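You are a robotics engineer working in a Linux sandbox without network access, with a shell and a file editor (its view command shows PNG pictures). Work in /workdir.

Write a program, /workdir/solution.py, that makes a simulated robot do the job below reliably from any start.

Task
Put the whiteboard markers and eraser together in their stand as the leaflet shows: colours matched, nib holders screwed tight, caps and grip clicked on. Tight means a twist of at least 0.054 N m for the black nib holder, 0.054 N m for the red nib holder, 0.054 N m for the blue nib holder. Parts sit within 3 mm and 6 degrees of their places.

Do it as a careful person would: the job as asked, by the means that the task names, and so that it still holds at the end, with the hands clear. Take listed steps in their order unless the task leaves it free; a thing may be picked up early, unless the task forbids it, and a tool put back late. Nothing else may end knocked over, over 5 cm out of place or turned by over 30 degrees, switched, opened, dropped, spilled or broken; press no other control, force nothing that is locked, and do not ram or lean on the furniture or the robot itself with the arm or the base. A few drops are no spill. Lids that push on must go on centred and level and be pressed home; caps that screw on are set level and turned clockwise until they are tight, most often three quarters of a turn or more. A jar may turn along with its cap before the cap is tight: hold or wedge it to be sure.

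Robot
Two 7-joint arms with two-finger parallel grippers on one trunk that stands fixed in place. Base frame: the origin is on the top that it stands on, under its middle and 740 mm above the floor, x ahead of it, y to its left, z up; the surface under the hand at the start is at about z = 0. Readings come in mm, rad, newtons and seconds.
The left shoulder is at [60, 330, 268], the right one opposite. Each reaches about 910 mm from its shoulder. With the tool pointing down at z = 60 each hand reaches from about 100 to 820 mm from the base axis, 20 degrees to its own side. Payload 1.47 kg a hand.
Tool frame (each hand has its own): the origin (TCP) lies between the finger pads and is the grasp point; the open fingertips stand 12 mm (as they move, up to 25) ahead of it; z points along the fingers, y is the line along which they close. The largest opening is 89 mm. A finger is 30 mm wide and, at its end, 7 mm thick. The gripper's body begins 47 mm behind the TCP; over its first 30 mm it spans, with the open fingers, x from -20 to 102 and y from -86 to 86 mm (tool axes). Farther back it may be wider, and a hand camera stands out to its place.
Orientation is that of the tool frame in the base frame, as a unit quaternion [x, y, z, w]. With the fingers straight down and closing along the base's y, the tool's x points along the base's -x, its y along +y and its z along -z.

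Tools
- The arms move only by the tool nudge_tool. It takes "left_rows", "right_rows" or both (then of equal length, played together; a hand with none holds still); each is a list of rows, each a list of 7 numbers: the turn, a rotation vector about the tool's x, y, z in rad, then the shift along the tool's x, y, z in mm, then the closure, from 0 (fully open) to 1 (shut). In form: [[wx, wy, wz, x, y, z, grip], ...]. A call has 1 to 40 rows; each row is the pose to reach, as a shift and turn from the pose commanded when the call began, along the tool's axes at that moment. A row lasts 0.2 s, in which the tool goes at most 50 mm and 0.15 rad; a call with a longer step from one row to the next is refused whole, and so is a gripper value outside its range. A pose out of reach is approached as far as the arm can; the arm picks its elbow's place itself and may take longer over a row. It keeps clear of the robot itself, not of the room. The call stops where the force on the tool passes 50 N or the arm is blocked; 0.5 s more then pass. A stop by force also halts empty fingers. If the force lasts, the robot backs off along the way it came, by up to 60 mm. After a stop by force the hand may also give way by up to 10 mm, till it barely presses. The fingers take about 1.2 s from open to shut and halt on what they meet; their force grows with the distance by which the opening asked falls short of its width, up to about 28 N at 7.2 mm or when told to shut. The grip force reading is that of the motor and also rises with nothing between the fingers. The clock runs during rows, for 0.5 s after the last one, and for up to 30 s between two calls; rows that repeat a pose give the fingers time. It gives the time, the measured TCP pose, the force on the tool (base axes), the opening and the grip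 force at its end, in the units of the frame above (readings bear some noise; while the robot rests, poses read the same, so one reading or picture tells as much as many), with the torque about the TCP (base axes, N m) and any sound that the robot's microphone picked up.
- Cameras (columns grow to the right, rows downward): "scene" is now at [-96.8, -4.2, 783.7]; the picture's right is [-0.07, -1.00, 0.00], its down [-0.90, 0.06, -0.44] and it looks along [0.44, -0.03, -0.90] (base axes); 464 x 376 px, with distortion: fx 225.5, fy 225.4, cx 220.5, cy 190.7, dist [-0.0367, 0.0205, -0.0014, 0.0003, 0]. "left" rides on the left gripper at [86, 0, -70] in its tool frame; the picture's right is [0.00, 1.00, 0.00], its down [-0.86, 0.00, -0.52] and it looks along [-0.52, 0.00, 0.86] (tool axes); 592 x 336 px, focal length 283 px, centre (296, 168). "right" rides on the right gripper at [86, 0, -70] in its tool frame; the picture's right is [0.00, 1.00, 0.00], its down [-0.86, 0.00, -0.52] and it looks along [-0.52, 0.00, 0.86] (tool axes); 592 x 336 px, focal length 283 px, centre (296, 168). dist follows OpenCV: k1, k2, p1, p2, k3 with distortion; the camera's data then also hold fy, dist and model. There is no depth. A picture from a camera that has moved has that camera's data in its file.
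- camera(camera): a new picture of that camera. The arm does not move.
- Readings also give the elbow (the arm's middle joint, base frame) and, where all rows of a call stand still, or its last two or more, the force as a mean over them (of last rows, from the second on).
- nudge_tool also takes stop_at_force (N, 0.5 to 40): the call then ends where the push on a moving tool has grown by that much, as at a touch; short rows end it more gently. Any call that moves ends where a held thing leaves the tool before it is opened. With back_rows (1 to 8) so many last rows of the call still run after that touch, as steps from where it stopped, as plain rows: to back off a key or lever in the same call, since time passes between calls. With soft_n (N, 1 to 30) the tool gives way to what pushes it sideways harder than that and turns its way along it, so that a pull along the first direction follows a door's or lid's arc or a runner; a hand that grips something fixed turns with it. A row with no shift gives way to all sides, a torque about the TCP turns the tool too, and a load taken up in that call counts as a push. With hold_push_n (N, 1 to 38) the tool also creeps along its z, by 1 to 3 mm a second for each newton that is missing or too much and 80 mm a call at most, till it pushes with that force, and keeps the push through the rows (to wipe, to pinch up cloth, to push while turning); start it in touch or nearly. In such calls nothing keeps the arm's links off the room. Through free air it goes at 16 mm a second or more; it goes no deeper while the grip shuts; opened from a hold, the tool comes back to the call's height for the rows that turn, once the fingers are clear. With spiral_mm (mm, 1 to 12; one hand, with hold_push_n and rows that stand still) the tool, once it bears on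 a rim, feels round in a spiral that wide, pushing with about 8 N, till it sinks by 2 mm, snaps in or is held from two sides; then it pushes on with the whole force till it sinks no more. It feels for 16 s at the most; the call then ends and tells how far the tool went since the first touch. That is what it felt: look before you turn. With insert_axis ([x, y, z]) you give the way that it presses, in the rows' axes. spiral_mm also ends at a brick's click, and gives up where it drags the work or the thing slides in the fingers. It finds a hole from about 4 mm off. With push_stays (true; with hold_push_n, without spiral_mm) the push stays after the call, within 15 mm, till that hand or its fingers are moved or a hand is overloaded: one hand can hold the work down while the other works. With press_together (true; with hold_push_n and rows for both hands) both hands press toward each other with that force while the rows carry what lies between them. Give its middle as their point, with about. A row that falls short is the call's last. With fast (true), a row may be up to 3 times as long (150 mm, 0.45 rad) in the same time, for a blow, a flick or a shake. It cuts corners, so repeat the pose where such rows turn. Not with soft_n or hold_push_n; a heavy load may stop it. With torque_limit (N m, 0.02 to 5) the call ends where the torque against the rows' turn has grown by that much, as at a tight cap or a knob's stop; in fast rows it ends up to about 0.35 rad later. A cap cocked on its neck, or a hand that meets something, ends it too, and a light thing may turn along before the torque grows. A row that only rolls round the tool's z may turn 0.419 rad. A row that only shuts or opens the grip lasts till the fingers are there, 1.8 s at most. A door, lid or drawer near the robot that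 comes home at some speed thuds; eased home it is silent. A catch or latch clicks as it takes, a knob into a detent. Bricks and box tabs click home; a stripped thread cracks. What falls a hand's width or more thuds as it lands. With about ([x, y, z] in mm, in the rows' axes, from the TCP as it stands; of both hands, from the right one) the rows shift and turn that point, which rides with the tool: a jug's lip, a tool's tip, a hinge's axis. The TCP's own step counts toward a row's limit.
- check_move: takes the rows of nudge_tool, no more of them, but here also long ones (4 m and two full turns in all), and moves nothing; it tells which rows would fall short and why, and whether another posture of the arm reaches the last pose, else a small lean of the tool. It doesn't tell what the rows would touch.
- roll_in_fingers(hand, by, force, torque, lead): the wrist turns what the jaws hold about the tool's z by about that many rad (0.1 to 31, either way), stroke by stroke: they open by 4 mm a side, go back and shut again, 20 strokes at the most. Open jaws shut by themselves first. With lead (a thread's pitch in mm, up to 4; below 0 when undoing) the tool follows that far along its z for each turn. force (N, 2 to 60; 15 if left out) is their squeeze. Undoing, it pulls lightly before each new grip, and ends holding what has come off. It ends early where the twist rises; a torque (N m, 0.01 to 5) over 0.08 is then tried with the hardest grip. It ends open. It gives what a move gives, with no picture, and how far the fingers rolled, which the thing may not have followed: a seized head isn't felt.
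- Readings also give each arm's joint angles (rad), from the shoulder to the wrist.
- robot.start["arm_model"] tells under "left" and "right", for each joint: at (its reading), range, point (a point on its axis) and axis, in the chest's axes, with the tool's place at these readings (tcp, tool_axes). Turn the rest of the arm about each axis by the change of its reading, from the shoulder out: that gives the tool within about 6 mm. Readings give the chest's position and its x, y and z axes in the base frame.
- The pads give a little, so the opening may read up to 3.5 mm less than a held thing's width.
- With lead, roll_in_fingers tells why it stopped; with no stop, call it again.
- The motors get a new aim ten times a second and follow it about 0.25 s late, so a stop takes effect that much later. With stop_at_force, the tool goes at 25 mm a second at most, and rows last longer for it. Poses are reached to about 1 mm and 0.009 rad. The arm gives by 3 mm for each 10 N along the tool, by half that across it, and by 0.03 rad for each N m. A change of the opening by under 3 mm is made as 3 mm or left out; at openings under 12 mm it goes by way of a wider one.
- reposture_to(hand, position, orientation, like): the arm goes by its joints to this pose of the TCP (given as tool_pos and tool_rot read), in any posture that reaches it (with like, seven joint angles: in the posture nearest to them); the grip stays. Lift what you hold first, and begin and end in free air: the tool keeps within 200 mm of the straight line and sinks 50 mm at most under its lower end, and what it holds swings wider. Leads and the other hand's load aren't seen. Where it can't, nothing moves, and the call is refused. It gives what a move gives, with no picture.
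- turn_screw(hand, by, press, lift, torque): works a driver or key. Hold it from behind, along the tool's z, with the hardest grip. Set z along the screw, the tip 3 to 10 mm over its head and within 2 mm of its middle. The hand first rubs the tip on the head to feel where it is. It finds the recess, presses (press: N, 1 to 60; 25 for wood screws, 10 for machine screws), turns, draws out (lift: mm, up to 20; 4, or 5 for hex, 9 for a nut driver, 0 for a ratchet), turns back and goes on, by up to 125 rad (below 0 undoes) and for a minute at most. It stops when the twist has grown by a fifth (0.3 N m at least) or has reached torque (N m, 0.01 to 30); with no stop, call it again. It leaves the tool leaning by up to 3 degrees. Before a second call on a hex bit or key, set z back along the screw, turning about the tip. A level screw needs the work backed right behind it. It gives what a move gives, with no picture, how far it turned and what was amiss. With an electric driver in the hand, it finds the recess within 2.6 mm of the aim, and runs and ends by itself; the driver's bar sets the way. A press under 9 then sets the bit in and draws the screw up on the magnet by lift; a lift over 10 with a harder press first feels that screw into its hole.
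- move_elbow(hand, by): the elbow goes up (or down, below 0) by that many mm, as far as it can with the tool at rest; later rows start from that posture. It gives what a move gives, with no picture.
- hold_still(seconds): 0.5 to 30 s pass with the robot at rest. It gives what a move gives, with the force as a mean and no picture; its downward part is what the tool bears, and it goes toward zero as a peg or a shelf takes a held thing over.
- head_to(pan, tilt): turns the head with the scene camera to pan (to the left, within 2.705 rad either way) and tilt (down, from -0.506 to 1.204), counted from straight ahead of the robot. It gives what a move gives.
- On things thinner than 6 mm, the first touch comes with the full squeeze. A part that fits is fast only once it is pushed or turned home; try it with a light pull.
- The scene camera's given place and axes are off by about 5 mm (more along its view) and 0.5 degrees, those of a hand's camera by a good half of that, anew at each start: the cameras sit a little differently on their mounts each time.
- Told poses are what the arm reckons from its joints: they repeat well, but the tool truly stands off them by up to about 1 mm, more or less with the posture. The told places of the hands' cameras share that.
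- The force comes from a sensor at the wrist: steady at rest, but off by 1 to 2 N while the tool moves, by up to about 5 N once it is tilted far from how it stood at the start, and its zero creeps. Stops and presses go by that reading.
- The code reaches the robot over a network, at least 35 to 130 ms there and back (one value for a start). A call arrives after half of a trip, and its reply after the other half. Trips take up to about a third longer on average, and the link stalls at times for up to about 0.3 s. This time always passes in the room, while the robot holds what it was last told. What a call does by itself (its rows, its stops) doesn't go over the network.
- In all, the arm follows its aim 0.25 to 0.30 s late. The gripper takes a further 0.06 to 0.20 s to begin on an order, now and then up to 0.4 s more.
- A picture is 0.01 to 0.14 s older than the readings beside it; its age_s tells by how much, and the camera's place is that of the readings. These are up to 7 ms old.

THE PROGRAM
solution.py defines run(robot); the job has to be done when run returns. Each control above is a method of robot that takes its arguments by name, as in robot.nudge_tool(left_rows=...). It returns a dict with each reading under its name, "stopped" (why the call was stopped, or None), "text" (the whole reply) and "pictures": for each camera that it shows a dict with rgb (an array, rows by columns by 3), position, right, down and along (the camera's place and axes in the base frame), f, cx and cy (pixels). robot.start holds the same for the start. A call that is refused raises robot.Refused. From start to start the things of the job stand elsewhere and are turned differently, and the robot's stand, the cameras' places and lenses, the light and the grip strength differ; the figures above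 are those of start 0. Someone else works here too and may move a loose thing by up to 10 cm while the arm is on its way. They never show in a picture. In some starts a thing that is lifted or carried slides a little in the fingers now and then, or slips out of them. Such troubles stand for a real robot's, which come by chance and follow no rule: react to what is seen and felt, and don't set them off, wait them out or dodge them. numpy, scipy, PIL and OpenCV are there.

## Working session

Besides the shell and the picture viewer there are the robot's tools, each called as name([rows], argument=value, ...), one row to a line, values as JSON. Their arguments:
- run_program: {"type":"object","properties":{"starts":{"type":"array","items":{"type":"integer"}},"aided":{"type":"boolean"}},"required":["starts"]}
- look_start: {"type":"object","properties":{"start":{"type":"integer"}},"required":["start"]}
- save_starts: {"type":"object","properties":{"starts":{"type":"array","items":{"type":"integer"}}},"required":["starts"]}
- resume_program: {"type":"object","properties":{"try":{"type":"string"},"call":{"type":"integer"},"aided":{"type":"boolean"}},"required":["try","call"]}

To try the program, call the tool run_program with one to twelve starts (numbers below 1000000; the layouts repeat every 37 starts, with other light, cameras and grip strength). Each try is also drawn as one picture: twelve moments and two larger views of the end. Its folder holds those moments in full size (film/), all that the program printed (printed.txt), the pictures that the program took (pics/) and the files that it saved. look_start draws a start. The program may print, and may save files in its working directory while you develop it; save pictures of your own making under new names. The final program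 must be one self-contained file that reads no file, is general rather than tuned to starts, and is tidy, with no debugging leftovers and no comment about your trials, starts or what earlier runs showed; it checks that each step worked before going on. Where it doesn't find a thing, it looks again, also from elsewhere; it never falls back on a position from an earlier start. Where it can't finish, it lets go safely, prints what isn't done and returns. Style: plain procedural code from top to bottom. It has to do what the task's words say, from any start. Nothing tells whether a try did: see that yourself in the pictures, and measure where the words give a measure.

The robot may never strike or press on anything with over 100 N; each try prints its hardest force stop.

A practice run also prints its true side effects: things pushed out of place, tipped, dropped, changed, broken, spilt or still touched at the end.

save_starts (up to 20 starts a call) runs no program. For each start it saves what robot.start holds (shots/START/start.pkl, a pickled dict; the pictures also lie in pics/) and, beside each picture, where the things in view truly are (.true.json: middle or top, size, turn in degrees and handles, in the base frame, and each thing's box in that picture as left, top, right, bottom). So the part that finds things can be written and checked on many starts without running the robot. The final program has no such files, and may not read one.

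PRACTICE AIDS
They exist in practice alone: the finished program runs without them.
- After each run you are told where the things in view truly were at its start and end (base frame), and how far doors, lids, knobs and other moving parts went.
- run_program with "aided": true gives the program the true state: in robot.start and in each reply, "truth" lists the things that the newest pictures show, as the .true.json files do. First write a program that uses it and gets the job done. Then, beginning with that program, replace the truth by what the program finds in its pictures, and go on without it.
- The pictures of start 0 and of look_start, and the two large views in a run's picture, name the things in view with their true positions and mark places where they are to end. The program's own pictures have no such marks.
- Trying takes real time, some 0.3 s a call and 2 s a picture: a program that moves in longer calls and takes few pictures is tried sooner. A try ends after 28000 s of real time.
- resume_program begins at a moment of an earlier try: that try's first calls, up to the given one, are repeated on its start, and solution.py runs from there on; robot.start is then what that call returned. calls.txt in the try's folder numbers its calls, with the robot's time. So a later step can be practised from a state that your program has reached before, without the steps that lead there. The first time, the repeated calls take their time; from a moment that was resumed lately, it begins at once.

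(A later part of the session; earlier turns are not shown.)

```bash
cd /workdir; cat src/40_vision.py src/45_recognition.py
```

```text
# ----------------------------------------------------------------------------------------- vision
# A shape is a list of (colour, pieces); a piece is a set of points whose convex hull is solid.

def ramp(values, zero, one):
    return np.clip((values - zero) / (one - zero), 0, 1)


def colour_maps(camera, rgb):
    """The picture balanced on the table's wood, and how much each pixel is of each colour."""
    smooth = cv2.GaussianBlur(rgb.astype(np.float32), (0, 0), 0.7) + 1
    red, green, blue = smooth.transpose(2, 0, 1)
    wooden = (red > 1.13 * green) & (red < 1.6 * green) & (blue > 0.48 * green) & (blue < 0.78 * green) & (green > 35)
    if wooden.mean() > 0.08 or camera not in balance:
        balance[camera] = WOOD / np.median(smooth[wooden], 0) if wooden.any() else np.full(3, 1 / 85)
    gains = balance[camera].astype(np.float32)
    level = smooth.mean(2) * gains[1]
    red, green, blue = np.log(smooth * gains + 0.1).transpose(2, 0, 1)
    warmth = red - blue
    maps = {"red": ramp(red - green, 0.48, 0.68), "blue": ramp(warmth, -0.35, -0.6),
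            "green": ramp(np.minimum(green - red, green - blue), 0.2, 0.4)}
    plain = ramp(warmth, 0.42, 0.28) * (1 - maps["blue"]) * (1 - maps["green"])
    maps.update(plain=plain, black=plain * ramp(level, 0.95, 0.7), light=plain * ramp(level, 0.95, 1.25),
                grey=plain * ramp(level, 1.8, 1.5) * ramp(level, 0.15, 0.3), dark=ramp(level, 0.7, 0.45),
                wood=ramp(warmth, 0.33, 0.47) * (1 - maps["red"]) * ramp(level, 0.35, 0.5))
    return cv2.GaussianBlur(rgb * gains, (0, 0), 0.5), maps


def project(view, points):
    local = carry(view["to_camera"], points)
    return local[..., :2] / np.maximum(local[..., 2:], 1) * view["focal"] + view["centre"]


def on_level(view, pixels, height):
    """Where the rays through pixels meet a level."""
    rays = (np.asarray(pixels, float) - view["centre"]) / view["focal"]
    rays = np.concatenate([rays, np.ones(rays.shape[:-1] + (1,))], -1) @ view["pose"][:3, :3].T
    eye = view["pose"][:3, 3]
    return eye + rays * ((height - eye[2]) / np.minimum(rays[..., 2], -0.02))[..., None]


def sample(image, pixels):
    pixels = np.clip(pixels, -50, 5000).astype(np.float32)
    return cv2.remap(image, pixels[..., 0], pixels[..., 1], cv2.INTER_LINEAR)


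def covered(view, pieces, grow=0):
    """The pixels that convex pieces cover."""
    mask = np.zeros(view["rgb"].shape[:2], np.uint8)
    for piece in pieces:
        piece = piece[carry(view["to_camera"], piece)[:, 2] > 8]
        if len(piece) > 2:
            corners = np.clip(project(view, piece), -4000, 4000) * 8
            cv2.fillConvexPoly(mask, cv2.convexHull(corners.round().astype(np.int32)), 1, shift=3)
    if grow:
        mask = cv2.dilate(mask, cv2.getStructuringElement(cv2.MORPH_ELLIPSE, (2 * grow + 1,) * 2))
    return mask.astype(np.float32)


def box(x, y, z):
    return np.array(list(itertools.product(x, y, z)), float)


def rings(profile, x=0.0, y=0.0):
    angles = np.linspace(0, 2 * np.pi, 24, endpoint=False)
    return np.array([(x + r * np.cos(a), y + r * np.sin(a), z) for z, r in profile for a in angles])


BALL = rings([(-1, 0), (-0.7, 0.74), (0, 1.03), (0.7, 0.74), (1, 0)])[::2]


def finger_pads(width):
    tips = fingertips(width)
    rim = [(end * x, tips - back) for end in (1, -1) for x, back in ((15.4, 42), (15.4, 3.2), (14.5, 1), (12.3, 0))]
    return [np.array([(x, side * y, z) for x, z in rim for y in (width / 2, width / 2 + 6.2)]) for side in (1, -1)]


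def robot_pieces(camera):
    pieces = [carry(frame(row[:3], row[3:12].reshape(3, 3)),
                    (box(*zip(-row[12:15], row[12:15]))[:, None] + BALL * (row[15] + 3)).reshape(-1, 3))
              for row in np.vstack([MAST[1:4], FEET])]
    pieces += [spot + BALL * 28 for spot in np.linspace(*POLE, 25)]
    for hand in HANDS:
        width = width_of(hand)
        balls = hand_balls(width)
        if hand == camera:
            balls = balls[balls[:, 4] > 0][len(PALM_BALLS):]
            pieces += [carry(tool_of(hand), pad) for pad in finger_pads(width)]
            pieces += [carry(tool_of(hand), box((-16, 16), (side * width / 2, side * (width / 2 + 14)),
                                                fingertips(width) - np.array([70, 11]))) for side in (1, -1)]
        centres, radii, _ = arm_balls(hand, joints_of(hand)[None], balls)
        pieces += [centre + BALL * (radius + (2 if hand == camera else 6)) for centre, radius in zip(centres[0], radii)]
    return pieces


def prepare(camera, picture):
    rgb, focal = picture["rgb"], np.array([picture["f"], picture.get("fy", picture["f"])])
    centre = np.array([picture["cx"], picture["cy"]]) - 0.5
    within = np.ones(rgb.shape[:2], np.float32)
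    if "dist" in picture:
        lens = np.array([[focal[0], 0, centre[0]], [0, focal[1], centre[1]], [0, 0, 1]])
        rgb, within = (cv2.undistort(image, lens, np.array(picture["dist"], float)) for image in (rgb, within))
    axes = Rotation.from_matrix(np.column_stack([picture[key] for key in ("right", "down", "along")])).as_matrix()
    pose = frame(picture["position"], axes) @ mounting.get(camera, np.eye(4))
    view = {"camera": camera, "pose": pose, "to_camera": inverse(pose), "focal": focal, "centre": centre}
    view["rgb"], view["maps"] = colour_maps(camera, rgb)
    view["seen"] = (within > 0.99) * (1 - covered(view, robot_pieces(camera), 2))
    return view


def take_picture(robot, camera):
    reply = robot.camera(camera=camera)
    picture = reply["pictures"][camera]
    TRUTH[0] = reply.get("truth")  # dbg
    keep_picture(camera, picture)  # dbg
    return prepare(camera, picture)


def shape_of(name, hidden_below=0.0):
    kind, colour = kind_of(name), colour_of(name)
    if kind == "leaflet":
        return [("plain", [np.array([(x, y, z) for x, z in ((0, 2), LEAFLET_TOP) for y in (-210, 210)], float)])]
    if kind == "stand":
        (length, width, top), (a, b) = BLOCK[kind], np.array(LABEL_SIZE) / 2
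        labels = [(hue, [box((x - a, x + a), (LABEL_ROW - b, LABEL_ROW + b), [top])]) for hue, (x, _) in SOCKETS.items()]
        return [("light", [box((-length / 2, length / 2), (-width / 2, width / 2), [top])])] + labels
    if kind == "rack":
        shape, top = [], BLOCK[kind][2]
        for part, (x, y) in slots.items():
            if part in racked:
                shape += [(hue, [piece + (x, y, RACK_FLOOR) for piece in pieces])
                          for hue, pieces in shape_of(part, top - RACK_FLOOR)]
            else:
                shape.append(("dark", [rings([(top, thickness_of(part) / 2 + 0.6)], x, y)]))
        return shape
    if kind in BLOCK:
        length, width, height = BLOCK[kind]
        return [(colour, [box((-length / 2, length / 2), (-width / 2, width / 2), (hidden_below, height))])]
    pieces = [rings([(max(z, hidden_below), r) for z, r in piece]) for piece in PROFILE[kind] if piece[-1][0] > hidden_below]
    if kind == "cartridge":
        return [(colour, [rings([(hidden_below, 6), (83, 6)])]), ("plain", [rings([(83, 6), (86, 6), (88, 4.5)])])]
    return [(colour, pieces)]


def body_of(name, pose=None):
    """Convex pieces, in the base frame, of all that a thing hides."""
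    kind, pose = kind_of(name), things[name] if pose is None else pose
    if kind in BLOCK:
        length, width, height = BLOCK[kind]
        pieces = [box((-length / 2, length / 2), (-width / 2, width / 2), (0, height))]
    elif kind == "leaflet":
        pieces = [np.vstack([shape_of(name)[0][1][0], box([LEAFLET_FOOT], (-210, 210), [0])])]
    else:
        pieces = [rings(piece) for piece in PROFILE[kind]]
    return [carry(pose, piece) for piece in pieces]


def outline(view, pieces, pose, spacing=2.0):
    """Points along the silhouette of a union of pieces, and their outward directions in the picture."""
    hulls = []
    for piece in pieces:
        pixels = np.clip(project(view, carry(pose, piece)), -3000, 3000)
        order = cv2.convexHull(pixels.astype(np.float32), returnPoints=False)[:, 0]
        edges = np.roll(pixels[order], -1, 0) - pixels[order]
        lengths = np.linalg.norm(edges, axis=1) + 1e-9
        hulls.append((piece[order], pixels[order], lengths, edges[:, ::-1] * (1, -1) / lengths[:, None]))
    points, normals = [], []
    for i, (corners, _, lengths, outward) in enumerate(hulls):
        ends = np.cumsum(lengths)
        count = int(np.clip(ends[-1] / spacing, 12, 240))
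        along = (np.arange(count) + 0.5) * ends[-1] / count
        edge = np.searchsorted(ends, along)
        share = (1 - (ends[edge] - along) / lengths[edge])[:, None]
        spots = corners[edge] * (1 - share) + np.roll(corners, -1, 0)[edge] * share
        pixels, keep = project(view, carry(pose, spots)) + outward[edge], np.ones(count, bool)
        for _, rim, _, faces in hulls[:i] + hulls[i + 1:]:
            keep &= (pixels @ faces.T - (rim * faces).sum(1)).max(1) > 0
        points.append(spots[keep])
        normals.append(outward[edge][keep])
    return np.vstack(points), np.vstack(normals)


def edges_of(view, seen, shape, pose, span):
    """For outline points that are in sight: where they are, their normals, and how far off their edge lies."""
    steps = np.arange(-span - 3, span + 3.1, 0.5)
    middle, found = np.arange(6, len(steps) - 6), []
    for colour, pieces in shape:
        points, normals = outline(view, pieces, pose)
        points = carry(pose, points)
        lines = project(view, points)[:, None] + normals[:, None] * steps[:, None]
        sight, member, rgb = sample(seen, lines), sample(view["maps"][colour], lines), sample(view["rgb"], lines)
        change = np.linalg.norm(rgb[:, 2:] - rgb[:, :-2], axis=2)
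        leaving = sum(member[:, middle - k] - member[:, middle + k] for k in (3, 4, 5)) / 3
        merit = ramp(leaving, 0.25, 0.7) * change[:, middle - 1] * (sight[:, middle - 3] * sight[:, middle + 3] > 0.9)
        best = np.argmax(merit / (1 + (steps[middle] / (span + 1)) ** 2), 1)
        around = middle[best][:, None] + np.arange(-2, 3)
        weights = np.take_along_axis(change, around - 1, 1) ** 3 + 1e-12
        offsets = np.where(merit.max(1) > 0.015, (steps[around] * weights).sum(1) / weights.sum(1), np.nan)
        in_sight = (sight[:, len(steps) // 2] > 0.9) & (carry(view["to_camera"], points)[:, 2] > 20)
        found.append(np.c_[points, normals, offsets, in_sight])
    found = np.vstack(found)
    return found[found[:, 6] > 0, :6], found[:, 6].mean()


def fit(view, shape, pose, pivot, leeway, seen=None, spans=(8, 5, 3, 2, 2)):
    """Move a pose about a pivot, by about the leeway (3 shifts, 3 turns), till the shape lies on the picture.

    Gives the pose, the share of the outline in sight that found its edge, and the share that is in sight.
    """
    seen, leeway = view["seen"] if seen is None else seen, np.array(leeway, float) + 1e-6
    change, moved, support, sight = np.zeros(6), pose, 0.0, 0.0
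    for span in spans:
        edges, sight = edges_of(view, seen, shape, moved, span)
        hits = edges[np.isfinite(edges[:, 5])]
        if len(hits) < 6:
            return moved, 0.0, sight
        points, normals, offsets = hits[:, :3], hits[:, 3:5], hits[:, 5]
        motions = list(pivot[:3, :3].T) + [np.cross(axis, points - pivot[:3, 3]) for axis in pivot[:3, :3].T]
        pixels = project(view, points)
        slopes = np.column_stack([((project(view, points + 1e-3 * motion) - pixels) * normals).sum(1) * 1e3
                                  for motion in motions])
        step = np.zeros(6)
        for scale in (0.8, 0.4, 0.25):
            weights = 0.3 / (1 + ((offsets - slopes @ step) / max(scale * span, 0.6)) ** 2) ** 2
            step = np.linalg.solve((slopes.T * weights) @ slopes + np.diag(leeway ** -2),
                                   (slopes.T * weights) @ offsets - change / leeway ** 2)
        change += step
        moved = pivot @ frame(change[:3], Rotation.from_rotvec(change[3:]).as_matrix()) @ inverse(pivot) @ pose
        support = (abs(offsets - slopes @ step) < 1.3).sum() / len(edges)
    return moved, support, sight


def fit_on_table(view, shape, pose, middle, seen=None, spans=(8, 5, 3, 2, 2)):
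    return fit(view, shape, pose, frame(middle), (10, 10, 0, 0, 0, 0.3), seen, spans)


def calibrate(view):
    """Correct a hand camera's place by where it sees its own open fingers."""
    hand = view["camera"]
    tool, shape = tool_of(hand), [("black", finger_pads(width_of(hand)))]
    tips = covered(view, [carry(tool, np.maximum(pad, (-99, -99, 1))) for pad in shape[0][1]], 14)
    tips *= 1 - covered(view, [carry(tool, box((14, 16), (side * 49, side * 60), (-30, -5))) for side in (1, -1)], 10)
    seeming, support, _ = fit(view, shape, tool, view["pose"], (3, 3, 3, 0.004, 0.004, 0.005), tips, (12, 8, 4, 2, 2))
    note("calibrate", hand, "%.2f" % support, (inverse(tool) @ seeming)[:3, 3])  # dbg
    if support > 0.5:
        mounting[hand] = mounting.get(hand, np.eye(4)) @ view["to_camera"] @ tool @ inverse(seeming) @ view["pose"]
    return support > 0.5


def over_table(points, inset=0.0):
    pose, half = room["table"]
    return (abs(carry(inverse(pose), points)[..., :2]) < half - inset).all(-1)


def search(views, template, step, headings, inset=0.0, around=None):
    """The place and heading on the table where a template's points (colour, x, y, z, weight) match best."""
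    pad = int(max(np.hypot(x, y) for _, x, y, _, _ in template) / step) + 2
    pose, half = room["table"] if around is None else (frame(around), (160, 160))
    corners = carry(pose, box((-half[0], half[0]), (-half[1], half[1]), [0]))
    xs, ys = (np.arange(corners[:, i].min() - pad * step, corners[:, i].max() + pad * step, step) for i in (0, 1))
    grid = np.stack(np.meshgrid(xs, ys, [0.0], indexing="ij"), -1)[:, :, 0]
    evidence = {}
    for height in {z for _, _, _, z, _ in template}:
        pixels = [project(view, grid + height * UP) for view in views]
        sights = [sample(view["seen"], spots) / np.linalg.norm(grid - view["pose"][:3, 3], axis=2) ** 2 * 1e6
                  for view, spots in zip(views, pixels)]
        for colour in {hue for hue, _, _, z, _ in template if z == height}:
            total = sum((2 * sample(view["maps"][colour], spots) - 1) * sight for view, spots, sight in zip(views, pixels, sights))
            evidence[colour, height] = (total / (sum(sights) + 0.05)).astype(np.float32)
    inner = grid[pad:-pad, pad:-pad]
    allowed, best = over_table(inner, inset), (-np.inf, None)
    for heading in headings:
        score = np.zeros(inner.shape[:2], np.float32)
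        for colour, x, y, z, weight in template:
            i, j = np.round(rotation_z(heading)[:2, :2] @ (x, y) / step).astype(int) + pad
            score += weight * evidence[colour, z][i:i + score.shape[0], j:j + score.shape[1]]
        score[~allowed] = -np.inf
        if score.max() > best[0]:
            best = score.max(), frame(inner.reshape(-1, 3)[score.argmax()]) @ spin(heading)
    return best[0] / sum(abs(point[4]) for point in template), best[1]


def find_table(views):
    xs = np.arange(-1300, 1301, 8.0)
    grid = np.stack(np.meshgrid(xs + 300, xs, [0.0], indexing="ij"), -1)[:, :, 0]
    wood, hidden = np.zeros(grid.shape[:2], bool), np.hypot(grid[..., 0], grid[..., 1]) < 1000
    for view in views:
        pixels = project(view, grid)
        sight = sample(view["seen"], pixels) > 0.5
        wood |= sight & (sample(view["maps"]["wood"] * (1 - view["maps"]["dark"]), pixels) > 0.7)
        hidden &= ~sight
    wood = cv2.morphologyEx(wood.astype(np.uint8), cv2.MORPH_OPEN, np.ones((5, 5), np.uint8))
    _, labels = cv2.connectedComponents(cv2.dilate(wood | hidden, np.ones((5, 5), np.uint8)))
    top = (wood > 0) & (labels == np.bincount(labels[wood > 0]).argmax())
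    centre, size, angle = cv2.minAreaRect(grid[top][:, :2].astype(np.float32))
    room["table"] = shift(*centre) @ spin(np.radians(angle)), np.array(size) / 2


def find_leaflet(views):
    """Find the leaflet; the wall is behind it, and furniture may stand at the table's ends."""
    slope, edge = LEAFLET_TOP[0] / LEAFLET_TOP[1], LEAFLET_WIDTH / 2
    across = np.linspace(20 - edge, edge - 20, 9)
    template = [("light", z * slope, y, z, 1) for z in (14, 90, 170, 250) for y in across]
    template += [("wood", -16, y, 0, 1.5) for y in across]
    template += [("wood", z * slope, y, z, 2.5) for z in (14, 50, 90) for y in (-edge - 16, edge + 16)]
    score, pose = search(views, template, 10, np.radians(np.arange(0, 360, 4)), 120)
    note("leaflet", "%.2f" % score)  # dbg
    if score < 0.3:
        return
    for view in views:
        better, support, sight = fit_on_table(view, shape_of("leaflet"), pose, pose[:3, 3], spans=(5, 3, 2))
        if support * sight > 0.25 and distance(better, pose) < 30:
            pose = better
    things["leaflet"] = pose
    table, half = room["table"]
    sides = [(table @ spin(k * np.pi / 2), half[k % 2]) for k in range(4)]
    back = int(np.argmax([side[:3, 0] @ pose[:3, 0] for side, _ in sides]))
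    room["walls"] = [solid(sides[back][0] @ shift(sides[back][1] + 1020), (1000, 3000, 3000))]
    room["walls"] += [solid(side @ shift(out + 1150), (1000, 3000, 300)) for side, out in sides[1 - back % 2::2]]


# ------------------------------------------------------------------------------------ recognition

def lose_track(name, keep_in_rack=False):
    if name in things:
        last_seen[name] = things.pop(name)[:3, 3]
    if name in racked and not keep_in_rack:
        racked.remove(name)


def well_seen(view, cells):
    seen = view["seen"] * (1 - covered(view, [piece for name in things if name in ("stand", "rack", "leaflet") for piece in body_of(name)]))
    around = [sample(seen, project(view, cells + (x, y, 0))[None])[0] > 0.9 for x, y in ((0, 0), (25, 0), (-25, 0), (0, 25), (0, -25))]
    return np.all(around, 0) & (np.linalg.norm(cells - view["pose"][:3, 3], axis=1) < 600)


def take_stock(view, focus=None):
    for name, pose in load_truth(TRUTH[0]).items():
        if name in seated or name == "leaflet" or any(name == h[0] for h in held.values()):
            continue
        if name not in ("stand", "rack") and name not in things and not well_seen(view, pose[None, :3, 3])[0] and name not in racked:
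            continue
        if kind_of(name) in BLOCK and name in things and name != "stand" and pose[:3, 0] @ things[name][:3, 0] < 0:
            pose = pose @ spin(np.pi)
        if name in racked and name in things:
            pose = frame(pose[:3, 3], things[name][:3, :3])
        things[name] = pose
        if name == "black barrel" and name in racked and "rack" not in things:
            things["rack"] = shift(z=-5) @ load_truth(TRUTH[0])[name] @ shift(0, 28)
        if name == "stand":
            for part in seated:
                things[part] = shift(z=0 if part in done else RESTS_HIGH.get(kind_of(part), 0)) @ seat_of(part)
        if focus == name:
            oriented.add(name)


def find_holders(views):
    pass


def measure_hold(view):
    pass
```

```bash
cd /workdir; cat src/20_clearance.py src/30_motion.py
```

```text
# -------------------------------------------------------------------------------------- clearance
# A solid is a box with rounded edges, packed as one row: middle, axes, half sizes, radius.

def solid(pose, half, radius=0.0):
    return np.concatenate([pose[:3, 3], pose[:3, :3].ravel(), half, [radius]])


def rod(start, end, radius):
    start, end = np.array(start, float), np.array(end, float)
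    along = end - start
    axes = rotation_z(heading_of(along)) @ rotation_y(np.arctan2(np.hypot(*along[:2]), along[2]))
    return solid(frame((start + end) / 2, axes), (0, 0, np.linalg.norm(along) / 2), radius)


def gaps(points, solids):
    """Signed distances, points by solids."""
    axes = solids[:, 3:12].reshape(-1, 3, 3)
    local = points @ np.hstack(axes) - np.einsum("mi,mij->mj", solids[:, :3], axes).ravel()
    over = abs(local).reshape(len(points), -1, 3) - solids[:, 12:15]
    deepest = np.maximum(np.maximum(over[..., 0], over[..., 1]), over[..., 2])
    outside = np.maximum(over, 0)
    return np.sqrt(np.einsum("nmi,nmi->nm", outside, outside)) + np.minimum(deepest, 0) - solids[:, 15]


POLE = np.array([(-3.0, 0, 120), (-175, 0, 780)])
MAST = np.array([rod(*POLE, 20), solid(shift(-2, 0, 22), (16, 16, 0), 27),
                 rod((-2, 0, 40), (-2, 0, 85), 36), solid(shift(-12, 0, 110), (78, 16, 6), 8),
                 solid(shift(-145, 0, 790), (30, 30, 10), 50)])
FEET = np.array([part for x, y, _ in SHOULDER.values()
                 for part in (solid(shift(x, y, -30), (12, 12, 0), 56), rod((x, y, 25), (x - 85, y, 25), 24))])


def solids_of(name):
    kind, pose = kind_of(name), things[name]
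    if kind == "leaflet":
        depth, height = LEAFLET_TOP
        board = pose @ shift(depth / 2, 0, height / 2) @ tip_over(np.arctan2(depth, height))
        return [solid(board, (3, LEAFLET_WIDTH / 2, np.hypot(depth, height) / 2), 8),
                solid(pose @ shift(0.75 * LEAFLET_FOOT, 0, 60), (LEAFLET_FOOT / 4, LEAFLET_WIDTH / 2, 60), 8)]
    if kind in BLOCK:
        half = np.array(BLOCK[kind]) / 2
        return [solid(pose @ shift(z=half[2]), half, 4 if kind == "rack" else 1.5)]
    radius = thickness_of(name) / 2
    return [solid(pose @ shift(z=length_of(name) / 2), (0, 0, length_of(name) / 2 - radius / 2), radius + 1.5)]


def obstacles(skip=(), cautious=True):
    """The solids of all that is known; while a tall thing is missing, it may be anywhere on the table."""
    rows = [row for name in things if name not in skip for row in solids_of(name)]
    unknown = cautious and ("stand" not in things or (racked and "rack" not in things))
    return np.array(rows + [solid(shift(z=150 * bool(unknown) - 500), (5000, 5000, 500))] + room.get("walls", []))


def fingertips(width):
    """How far the fingertips stand ahead of the TCP."""
    return np.interp(width, (0, 21, 45, 62, FULLY_OPEN), (24.7, 25.3, 23.6, 20.9, 12.5))


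def hand_balls(width, load=None):
    """Balls over the gripper and its load, in the tool frame: x, y, z, radius, room to keep."""
    tips, half = fingertips(width), width / 2
    finger = [(x, half + 3.5, tips - 3.5, 3.5, 0) for x in (-11.5, -4, 4, 11.5)]
    finger += [(x, half + 4, tips - 11, 4, 0) for x in (-11, 0, 11)]
    finger += [(x, half + 6, tips - back, 6.5, 1) for x in (-9, 9) for back in (22, 33, 44)]
    root = np.array([0, half + 13, tips - 54, 13, 3])
    knuckle = np.array([0, 43 + 0.37 * width, -37 - 0.35 * width, 13, 3])
    finger = np.array(finger + [root, (root + knuckle) / 2, knuckle])
    balls = [np.c_[PALM_BALLS, np.full(len(PALM_BALLS), 5)], finger, finger * (1, -1, 1, 1, 1)]
    if load:
        name, grasp = load
        if kind_of(name) in BLOCK:
            radius, spots = 10, [(x, y, 10) for x in (-41, -14, 14, 41) for y in (-13, 13)]
        else:
            radius = thickness_of(name) / 2
            spots = [(0, 0, z) for z in np.linspace(radius, length_of(name) - radius, 6)]
        balls.append(np.c_[carry(grasp, spots), np.tile((radius, 0), (len(spots), 1))])
    return np.vstack(balls)


def hand_room(pose, balls, solids):
    """The least gap between the gripper alone and the solids, the mast and the arms' feet."""
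    points = carry(pose, balls[:, :3])
    gap = gaps(points, np.vstack([solids, MAST, FEET])) - (balls[:, 3] + balls[:, 4])[:, None]
    return gap.min()


def arm_balls(hand, many, balls):
    """The centres (postures by balls by 3), radii and links of the balls over an arm and its hand."""
    origins, frames = forward(hand, many)
    links = np.r_[ARM_BALLS[:, 0], np.full(len(balls), 7)].astype(int)
    local = np.vstack([ARM_BALLS[:, 1:4] * (1, -SIDE[hand], 1), balls[:, :3]])
    centres = origins[:, links] + np.einsum("nbij,bj->nbi", frames[:, links], local)
    return centres, np.r_[ARM_BALLS[:, 4], balls[:, 3]], links


def arm_solids(hand, joints=None, column_only=False):
    balls = np.vstack([PALM_BALLS, [(0, y, z, 36) for y in (-42, 42) for z in (-50, -8)]])
    posture = joints_of(hand) if joints is None else joints
    centres, radii, links = arm_balls(hand, posture[None], balls)
    return np.array([solid(frame(centre), (0, 0, 0), radius)
                     for centre, radius, link in zip(centres[0], radii, links) if link == 0 or not column_only])


def least_gap(centres, radii, solids):
    """For each posture, the least gap between its balls and the solids."""
    middle = centres.mean(0)
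    reach = np.linalg.norm(centres - middle, axis=2).max(0) + radii + 50
    close = gaps(middle, solids) < reach[:, None]
    if not close.any():
        return np.full(len(centres), 50.0)
    chosen = close.any(1)
    gap = gaps(centres[:, chosen].reshape(-1, 3), solids[close.any(0)]).min(1)
    return np.minimum((gap.reshape(len(centres), -1) - radii[chosen]).min(1), 50)


def clearance(hand, many, balls, solids, other_arm):
    """For each posture, the room that is left beyond the margins, to the room and to the robot."""
    centres, radii, links = arm_balls(hand, many, balls)
    margins = np.r_[np.where(ARM_BALLS[:, 0] > 1, LINK_MARGIN, 0), balls[:, 4]]
    moving = links > 0
    to_room = least_gap(centres[:, moving], (radii + margins)[moving], solids)
    to_mast = least_gap(centres[:, moving], radii[moving], np.vstack([MAST, FEET])) - MAST_MARGIN
    to_other = least_gap(centres[:, moving], radii[moving], other_arm)
    coarse = (links < 7) | (radii > 12)
    first, second = np.nonzero((links[:, None] - links[None] >= 3) & (coarse | (np.arange(len(links)) % 3 == 0))[:, None])
    between = np.linalg.norm(centres[:, first] - centres[:, second], axis=2) - radii[first] - radii[second]
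    near_wrist = (links[first] == 7) & (links[second] == 4)
    to_self = (between + 18 * near_wrist).min(1)
    return np.minimum(np.minimum(to_room, to_mast), np.minimum(to_other, to_self) - BODY_MARGIN)


LINK_MARGIN, MAST_MARGIN, BODY_MARGIN = 15, 8, 26


# ----------------------------------------------------------------------------------------- motion

def ask(robot, control, **arguments):
    """Call a control and keep its readings; None if it is refused."""
    try:
        reply = getattr(robot, control)(**arguments)
    except robot.Refused as why:
        note("refused", control, why)  # dbg
        return None
    now.update({key: value for key, value in reply.items() if key != "pictures"})
    sounds.extend(word for line in reply["text"].splitlines() if "heard" in line for word in re.findall("[a-z]+", line))
    if reply["stopped"] or "heard" in reply["text"]: note("  *", control, reply["stopped"], [line for line in reply["text"].splitlines() if "heard" in line]) if "as much as was asked" not in (reply["stopped"] or "") else 0  # dbg
    TRUTH[0] = reply.get("truth", TRUTH[0])  # dbg
    for hand in held: note("      hold", held[hand][0], HOLD(hand), control) if HOLD(hand) else 0  # dbg
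    for hand in [hand for hand in held if width_of(hand) < 6]:
        note("LOST", held[hand][0], tool_of(hand)[:3, 3])  # dbg
        name, _ = held.pop(hand)
        last_seen[name] = tool_of(hand)[:3, 3]
        oriented.discard(name)
    return reply


def joints_of(hand):
    return np.array(now[hand + "_joint angles"], float)


def tool_of(hand):
    return frame(now[hand + "_tool_pos"], Rotation.from_quat(now[hand + "_tool_rot"]).as_matrix())


def width_of(hand):
    return now[hand + "_grip_width"]


def force_on(hand):
    return np.array(now[hand + "_wrist_force"], float)


def balls_of(hand):
    return hand_balls(width_of(hand), held.get(hand))


def row(hand, turn=(0, 0, 0), move=(0, 0, 0)):
    return [float(value) for value in (*turn, *move, np.clip(1 - opening[hand] / FULLY_OPEN, 0, 1))]


def nudge(robot, hand, rows, **options):
    return ask(robot, "nudge_tool", **{hand + "_rows": rows}, **options)


def set_fingers(robot, hand, width):
    if opening[hand] != width:
        opening[hand] = width
        nudge(robot, hand, [row(hand)])


def glide(robot, hand, pose, step=25.0, **options):
    """One straight move of the tool; tells whether it ran to its end."""
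    here = tool_of(hand)
    turn, move = turn_between(here, pose), carry(inverse(here), pose[:3, 3])
    count = int(np.clip(np.ceil(max(np.linalg.norm(move) / step, np.linalg.norm(turn) / 0.12)), 1, 40))
    reply = nudge(robot, hand, [row(hand, turn * k / count, move * k / count) for k in range(1, count + 1)], **options)
    return bool(reply) and not reply["stopped"]


def step(robot, hand, moves):
    """Shift the tool through points that are given in base axes, from where it was last told to be."""
    nudge(robot, hand, [row(hand, move=move) for move in np.array(moves, float) @ tool_of(hand)[:3, :3]])


def is_at(hand, pose, within=1.0):
    here = tool_of(hand)
    return distance(here, pose) < within and np.linalg.norm(turn_between(here, pose)) < within / 60


def settle(robot, hand, pose, within=1.0, **options):
    """Go straight to a pose and take out what the move left over."""
    for _ in range(3):
        if is_at(hand, pose, within):
            return True
        if not glide(robot, hand, pose, **options):
            return False
    return is_at(hand, pose, 2 * within + 1)


def find_way(hand, goal, solids, other_arm):
    """Postures that lead from the present one to the goal along free straight lines, or None."""
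    start, balls = joints_of(hand), balls_of(hand)
    ends = np.minimum(clearance(hand, np.array([start, goal]), balls, solids, other_arm), 0) - 1
    weights = np.array([1, 1, 0.8, 0.8, 0.5, 0.5, 0.25])

    def free(a, b):
        count = int(np.linalg.norm((b - a) * weights) / 0.035) + 2
        for stride in (5, 1):
            way = a + np.linspace(0, 1, count)[::-stride, None] * (b - a)
            from_ends = np.linalg.norm((way[:, None] - [start, goal]) * weights, axis=2)
            wanted = np.minimum((ends + 60 * from_ends).min(1), 15)
            if (clearance(hand, way, balls, solids, other_arm) < wanted).any():
                return False
        return True

    if free(start, goal):
        return [goal]
    trees = [[[start]], [[goal]]]
    for attempt in range(500):
        grown, met = trees[attempt % 2], trees[1 - attempt % 2]
        base = grown[chance.integers(len(grown))][-1]
        above = postures(hand, shift(*chance.normal((0, 0, 130), 50)) @ tool_at(hand, base))
        if len(above) and attempt % 6 < 4:
            sample = above[np.argmin(np.linalg.norm(above - base - chance.normal(0, 0.2, 7), axis=1))]
        else:
            sample = base + chance.random() * (met[0][0] - base) * 0.6 + chance.normal(0, 0.2, 7) / weights
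            sample = np.clip(sample, LOWEST + 0.1, HIGHEST - 0.1)
        branch = min(grown, key=lambda way: np.linalg.norm((way[-1] - sample) * weights))
        if not free(branch[-1], sample):
            continue
        grown.append(branch + [sample])
        for twig in sorted(met, key=lambda way: np.linalg.norm((way[-1] - sample) * weights))[:2]:
            if free(sample, twig[-1]):
                way = (grown[-1] + twig[::-1])[::1 - 2 * (attempt % 2)]
                short, i = [], 0
                while i < len(way) - 1:
                    i = next(j for j in range(len(way) - 1, i, -1) if j == i + 1 or free(way[i], way[j]))
                    short.append(way[i])
                return short
    return None


def apart(hand, first, second):
    """The farthest that any part of an arm is from its place in another posture."""
    centres = arm_balls(hand, np.array([first, second]), PALM_BALLS)[0]
    return np.linalg.norm(centres[0] - centres[1], axis=1).max()


def follow(robot, hand, goal):
    """Bring the arm into a posture, in steps short enough for it to keep to the planned way."""
    limits = np.array([0.8, 0.7, 0.9, 0.9, 1.1, 1.1, 2.0])
    for _ in range(4):
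        if apart(hand, joints_of(hand), goal) < 8:
            return True
        way = find_way(hand, goal, obstacles(), arm_solids(OTHER[hand]))
        if way is None:
            note("no way", hand, joints_of(hand), goal)  # dbg
            return False
        steps = []
        for a, b in zip([joints_of(hand)] + way, way):
            steps += list(np.linspace(a, b, int((abs(b - a) / limits).max()) + 2)[1:])
        for posture in steps:
            pose = tool_at(hand, posture)
            reply = ask(robot, "reposture_to", hand=hand, position=pose[:3, 3].tolist(),
                        orientation=Rotation.from_matrix(pose[:3, :3]).as_quat().tolist(), like=posture.tolist())
            if reply is None:
                return False
            if reply["stopped"] or apart(hand, joints_of(hand), posture) > 45:
                note("off the way", hand, reply and reply["stopped"], posture, joints_of(hand))  # dbg
                break
        else:
            return True
        if is_at(hand, tool_at(hand, goal), 3):
            return True
    return False


def rest_postures(hand):
    """Postures that keep an idle arm high and turned away from the work, the best first."""
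    return [np.array([swing, lean, 0, 1.55, 0, 1.45 - lean, joints_of(hand)[6]])
            for swing in (-1.6, -2.1, -1.2, -2.6, -2.9, -0.8, -0.4, 0.0) for lean in (0.1, -0.25)]


def stand_aside(robot, hand, needed=()):
    """Rest an arm where it leaves room for the postures that the other arm needs."""
    other, choices = OTHER[hand], rest_postures(hand)
    column = arm_solids(other, column_only=True)
    free = clearance(hand, np.array(choices), balls_of(hand), obstacles(), column) > 20
    choices = [posture for posture, fits in zip(choices, free) if fits]
    choices.sort(key=lambda posture: abs(posture - joints_of(hand)).max() > 0.3)
    if len(needed):
        centres, radii, _ = arm_balls(other, np.array(needed), balls_of(other))
        choices.sort(key=lambda posture: -min(least_gap(centres, radii, arm_solids(hand, posture)).min(), 30))
    return any(abs(posture - joints_of(hand)).max() < 0.3 or follow(robot, hand, posture) for posture in choices[:3])


def travel(robot, hand, chain):
    """Go to the first posture of a chain, with the other arm clear of all of it."""
    stand_aside(robot, OTHER[hand], chain)
    return follow(robot, hand, chain[0])


def reach(hand, poses, balls, solids, start=None):
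    """The easiest chain of like postures through the poses, as (cost, chain), or None."""
    options = [postures(hand, pose) for pose in poses]
    if not all(len(many) for many in options):
        return None
    chains = [options[-1]]
    for many, pose, later in zip(options[-2::-1], poses[-2::-1], poses[:0:-1]):
        change = np.linalg.norm(chains[0][:, None] - many[None], axis=2)
        allowed = 0.25 + distance(pose, later) / 130 + 1.5 * np.linalg.norm(turn_between(pose, later))
        alike = change.min(1) < allowed
        chains = [many[change.argmin(1)[alike]]] + [chain[alike] for chain in chains]
    if not len(chains[0]):
        return None
    start = joints_of(hand) if start is None else start
    costs = (strain(hand, chains[0]) + strain(hand, chains[-1])) / 2 + 0.06 * np.linalg.norm(chains[0] - start, axis=1)
    for posture in [posture for arm, posture in shunned if arm == hand]:
        costs += 1.5 * (abs(chains[0] - posture).max(1) < 0.35)
    order = np.argsort(costs)
    order = order[costs[order] < 3.5]
    order = order[np.unique((np.linspace(0, 1, 20) ** 2 * (len(order) - 1)).astype(int))] if len(order) else order
    column = arm_solids(OTHER[hand], column_only=True)
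    for many in chains[::-1]:
        if len(order):
            spare = clearance(hand, many[order], balls, solids, column)
            costs[order] += 0.02 * np.clip(15 - spare, 0, None)
            order = order[spare > 0]
    if not len(order):
        return None
    best = order[np.argmin(costs[order])]
    return costs[best], [many[best] for many in chains]
```

```bash
cd /workdir; cat src/50_planning.py src/70_job.py
```

```text
# --------------------------------------------------------------------------------------- planning
# A plan is (cost, hand, chain of postures, tool poses): the arm travels to the first pose and goes
# on to the others in straight lines.

def easiest(hands, choices, width, skip=()):
    """The best plan for any of the hands through any of the lists of poses, or None."""
    balls, solids, plans = hand_balls(width), obstacles(skip), []
    for poses in choices:
        if all(hand_room(pose, balls, solids) > 0 for pose in poses[::-1]):
            found = [(reach(hand, poses, balls, solids), hand) for hand in hands]
            plans += [(way[0], hand, way[1], poses) for way, hand in found if way]
    return min(plans, key=lambda plan: plan[0], default=None)


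def plan_view(point, away, slants, headings=ALL_ROUND[::2], hands=HANDS, skip=()):
    """The best plan to see a point from that far off, along a line that nothing crosses."""
    blockers = np.vstack([obstacles(skip, cautious=False), MAST, FEET] + [arm_solids(hand, column_only=True) for hand in HANDS])
    choices = []
    for slant, heading in itertools.product(slants, headings):
        line = point - np.linspace(25, away, 30)[:, None] * pointing_down(point, heading, slant)[:3, 2]
        if gaps(line, blockers).min() > 12:
            choices.append([pointing_down(line[-1], heading, slant - CAMERA_TILT) @ inverse(frame(CAMERA))])
    return easiest(hands, choices, FULLY_OPEN)


def finger_corners(tool, name):
    return carry(tool, box((-15, 15), [0], [fingertips(thickness_of(name))]))


def lowered(tool, name, height):
    """The tool pose, moved up or down till the lowest corner of its fingers is at the height."""
    return shift(z=height - finger_corners(tool, name)[:, 2].min()) @ tool


def pinching(name, point, heading, lean, height):
    """A tool pose whose fingers reach down to the height and bear on the part around the point."""
    offset = shift(-np.clip(20 * lean, -15, 15), 0, -fingertips(thickness_of(name)))
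    return lowered(pointing_down(point, heading, lean) @ offset, name, height)


def span_of(name, tool):
    """The opening that lets the fingers of a tool pose pass a part."""
    return 2 * abs(carry(inverse(tool), np.vstack(body_of(name)))[:, 1]).max() + FINGER_GAP


def grasps_of(name):
    """The ways to take a part, as it rests now, for seating: (penalty, tool poses that hold it alike)."""
    kind, pose = kind_of(name), things[name]
    if kind in BLOCK:
        ways = [(3 * abs(lean) + max(lean, 0) + abs(along) / 40,
                 [pinching(name, carry(pose @ spin(turn), (along, 0, 0)), heading_of(pose[:3, 0]) + turn, lean,
                           pose[2, 3] + FINGER_FOOT[kind]) for turn in (0, np.pi)])
                for lean in (0, -0.2, 0.2, -0.4, 0.4, -0.65, 0.65) for along in (0, -18, 18, -34, 34)]
        return sorted(ways, key=lambda way: way[0])
    if is_upright(pose):
        height, depth = UPRIGHT_GRASP[kind]
        return [(1.5 * abs(lean) + max(lean, 0),
                 [pointing_down(carry(pose, (0, 0, height)), heading, lean) @ shift(z=depth - fingertips(thickness_of(name)))
                  for heading in ALL_ROUND]) for lean in (0, -0.3, 0.3, -0.6, -0.85, 0.6, 0.85)]
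    ways, along = [], np.array([*pose[:2, 2], 0])
    for penalty, turn, lean in LYING_GRASPS:
        tool = pinching(name, pose[:3, 3], heading_of(along) + turn, lean, level_of(name) + TABLE_GAP)
        excess = carry(inverse(pose), finger_corners(tool, name))[:, 2].min() - FINGER_FOOT[kind]
        ways.append((penalty, [shift(*(-excess * along / (along @ along))) @ tool]))
    return ways


def plain_grasps_of(name):
    """The ways to take a part just to move it."""
    kind, pose = kind_of(name), things[name]
    if kind in BLOCK or is_upright(pose):
        return grasps_of(name)
    point = carry(pose, (0, 0, PROFILE[kind][0][1][0] / 2))
    ways = [(abs(lean) + 3 * abs(skew),
             [pinching(name, point, heading_of(pose[:3, 2]) + turn + skew, lean, level_of(name) + TABLE_GAP)
              for turn in (0, np.pi)])
            for lean in (0, -0.3, 0.3, -0.6, 0.6, 0.72, -0.9, -1.15) for skew in (0, -0.25, 0.25, -0.5, 0.5, -0.8, 0.8, -1.1, 1.1, -1.3, 1.3)]
    return sorted(ways, key=lambda way: way[0])


def seating(name, tool):
    """From the tool pose that has a held part in its seat: the poses to come by, to wait at and to let go."""
    kind = kind_of(name)
    let_go = shift(z=RESTS_HIGH.get(kind, 0)) @ tool
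    if kind == "cartridge":
        let_go = lowered(tool, name, ENTRANCE[kind] + 3)
    return [shift(z=ENTRANCE[kind] + above - SEAT[kind]) @ tool for above in (55, WAITS_ABOVE)] + [let_go]


def plan_seating(hand, name, grasp):
    turns = (0, np.pi) if kind_of(name) in BLOCK else ALL_ROUND
    choices = [seating(name, seat_of(name) @ spin(turn) @ inverse(grasp)) for turn in turns]
    return easiest([hand], choices, thickness_of(name) + FINGER_GAP, [name])


def plan_pick(name, to_seat=True, seatings=None):
    """The best plan to take a part, if need be so that the same hand can seat it; or None."""
    best, seatings = None, {} if seatings is None else seatings
    for way, (penalty, tools) in enumerate(grasps_of(name) if to_seat else plain_grasps_of(name)):
        approaches = [[[shift(z=HOVER) @ tool, tool] for tool in tools]]
        if name not in racked:
            approaches.append([[tool @ shift(z=-HOVER), tool] for tool in tools])
        for hand, choices in itertools.product(HANDS, approaches):
            limit = (best[0] if best else np.inf) - penalty - 0.3 * (choices is not approaches[0])
            pick = limit > 0.6 and easiest([hand], choices, span_of(name, tools[0]), [name])
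            if not pick or pick[0] + 0.3 > limit:
                continue
            if to_seat and (hand, way) not in seatings:
                seatings[hand, way] = plan_seating(hand, name, inverse(pick[3][1]) @ things[name])
            place = seatings[hand, way] if to_seat else pick
            if place and pick[0] + place[0] < limit:
                best = (penalty + pick[0] + place[0], *pick[1:])
                CHOICE[0] = (round(penalty, 2), round(pick[0], 2), round(place[0], 2))  # dbg
    return best


def table_cells(step):
    """Points on the table within reach, and how far each is from the things and the robot's feet."""
    xs = np.arange(-1000, 1301, step)
    cells = np.stack(np.meshgrid(xs, xs - 150, [10.0], indexing="ij"), -1).reshape(-1, 3)
    in_reach = np.min([np.linalg.norm((cells - SHOULDER[hand])[:, :2], axis=1) for hand in HANDS], 0) < 850
    cells = cells[in_reach & over_table(cells)]
    solids = np.vstack([row for name in things for row in solids_of(name)] + [MAST, FEET])
    return cells, gaps(cells, solids).min(1)


def plan_laying(hand):
    """The best plan to set a held part down on a free spot from which it can be seated, or None."""
    name, grasp = held[hand]
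    cells, spare = table_cells(60)
    cells = cells[(spare > 70) & over_table(cells, 120)]
    cells = cells[np.argsort(np.linalg.norm(cells - MIDDLE, axis=1))]
    best, seatings = None, {}
    for count, cell in enumerate(cells[:60:2]):
        for heading in ALL_ROUND[::3] + chance.random():
            pose = standing(cell, heading) if name in taken_upright else lying(name, cell, heading)
            tool = shift(z=0.5) @ pose @ inverse(grasp)
            plan = easiest([hand], [[shift(z=HOVER) @ tool, tool]], thickness_of(name) + FINGER_GAP)
            if plan and (not best or plan[0] + 1 < best[0]):
                things[name] = pose
                later = "stand" in things and plan_pick(name, seatings=seatings)
                del things[name]
                cost = plan[0] + (later[0] if later else 8)
                best = (cost, *plan[1:]) if not best or cost < best[0] else best
        if best and best[0] < 1.6 + 0.25 * count:
            break
    return best


def plan_strokes(name):
    """The best plan to twist a nib holder: above it, then on it from a stroke's start to its end."""
    point = carry(seat_of(name), (0, 0, COLLAR + fingertips(STEM)))
    for stroke in (4.1, 2.9, 2.1, 1.3):
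        choices = [[pointing_down(point + 50 * UP, heading)]
                   + [pointing_down(point, heading - turn) for turn in np.linspace(0, stroke, int(stroke / 0.7) + 2)]
                   + [pointing_down(point + 50 * UP, heading - stroke)] for heading in ALL_ROUND]
        plan = easiest(HANDS, choices, STEM + FINGER_GAP, [name])
        if plan:
            return plan
    return None


def plan_press(name):
    """The best plan to press on the middle of a part with shut fingers."""
    top = carry(seat_of(name), (0, 0, length_of(name)))
    for leans in ([0], [-0.3, 0.3]):
        tools = [pointing_down(top, heading, lean) @ shift(-15 * np.sign(lean), 0, -fingertips(0))
                 for heading in ALL_ROUND for lean in leans]
        plan = easiest(HANDS, [[shift(z=45) @ tool, tool] for tool in tools], 0, [name, RESTS_ON[name]])
        if plan:
            return plan
    return None


# ---------------------------------------------------------------------------------------- the job

def get_bearings(robot):
    """Calibrate the hand cameras, find the table and the leaflet, then the stand and the parts."""
    now.update({key: value for key, value in robot.start.items() if key != "pictures"})
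    opening.update({hand: FULLY_OPEN for hand in HANDS})
    racked.extend(name for name in PARTS if kind_of(name) in RACK_ROWS)
    for hand in HANDS:
        calibrate(prepare(hand, robot.start["pictures"][hand]))
    views = [prepare("scene", robot.start["pictures"]["scene"])]
    for pan in (0.0, -0.9, 0.9, None):
        find_table(views)
        find_leaflet(views)
        if "leaflet" in things or pan is None:
            break
        ask(robot, "head_to", pan=pan, tilt=1.0)
        views.append(take_picture(robot, "scene"))
    find(robot, ["stand", "rack"] + PARTS)


def bring_to_seat(robot, name):
    """Fetch a part and put it in its seat; one that lies awkwardly is first moved to a free spot."""
    moves = 0
    for _ in range(8):
        if not find(robot, ["stand", name]):
            return False
        if kind_of(name) == "cap":
            find_open_end(robot, name)
            if name not in things:
                continue
        plan = plan_pick(name)
        note("plan", name, plan and plan[1], CHOICE[0])  # dbg
        awkward = not plan or (plan[0] > 3.2 and not moves and name not in racked)
        if awkward or (kind_of(name) == "cap" and name not in oriented and not moves):
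            plan, awkward = plan_pick(name, to_seat=False), True
        if not plan:
            lose_track(name)
        elif pick_up(robot, name, plan):
            sounds.clear()
            if not awkward and put_in(robot, plan[1]):
                return True
            lay_down(robot, plan[1])
            moves += 1
            if held:
                return False
    return False


def fit_part(robot, name):
    """Seat a part and make it fast; tells whether that worked."""
    fasten = {"nib holder": screw_tight, "cap": press_home, "grip": press_home}.get(kind_of(name))
    for _ in range(4):
        if name not in seated:
            if not bring_to_seat(robot, name):
                return False
            seated.append(name)
        if find(robot, ["stand"]) and is_in_place(robot, name) and (not fasten or fasten(robot, name)):
            return True
    return False


def is_in_place(robot, name):
    look(robot, min(HANDS, key=lambda hand: distance(tool_of(hand), seat_of(name))))
    return True


def run(robot):
    ROBOT[0] = robot  # dbg
    get_bearings(robot)
    for name in PARTS:
        note("=====", name)  # dbg
        if not held and RESTS_ON[name] in done + ["stand"] and fit_part(robot, name):
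            done.append(name)
            things[name] = seat_of(name)
    for hand in HANDS:
        stand_aside(robot, hand)
    left_over = [name for name in PARTS if name not in done]
    print("Not done: " + ", ".join(left_over) if left_over else "The markers and the eraser are together in their stand.")
```

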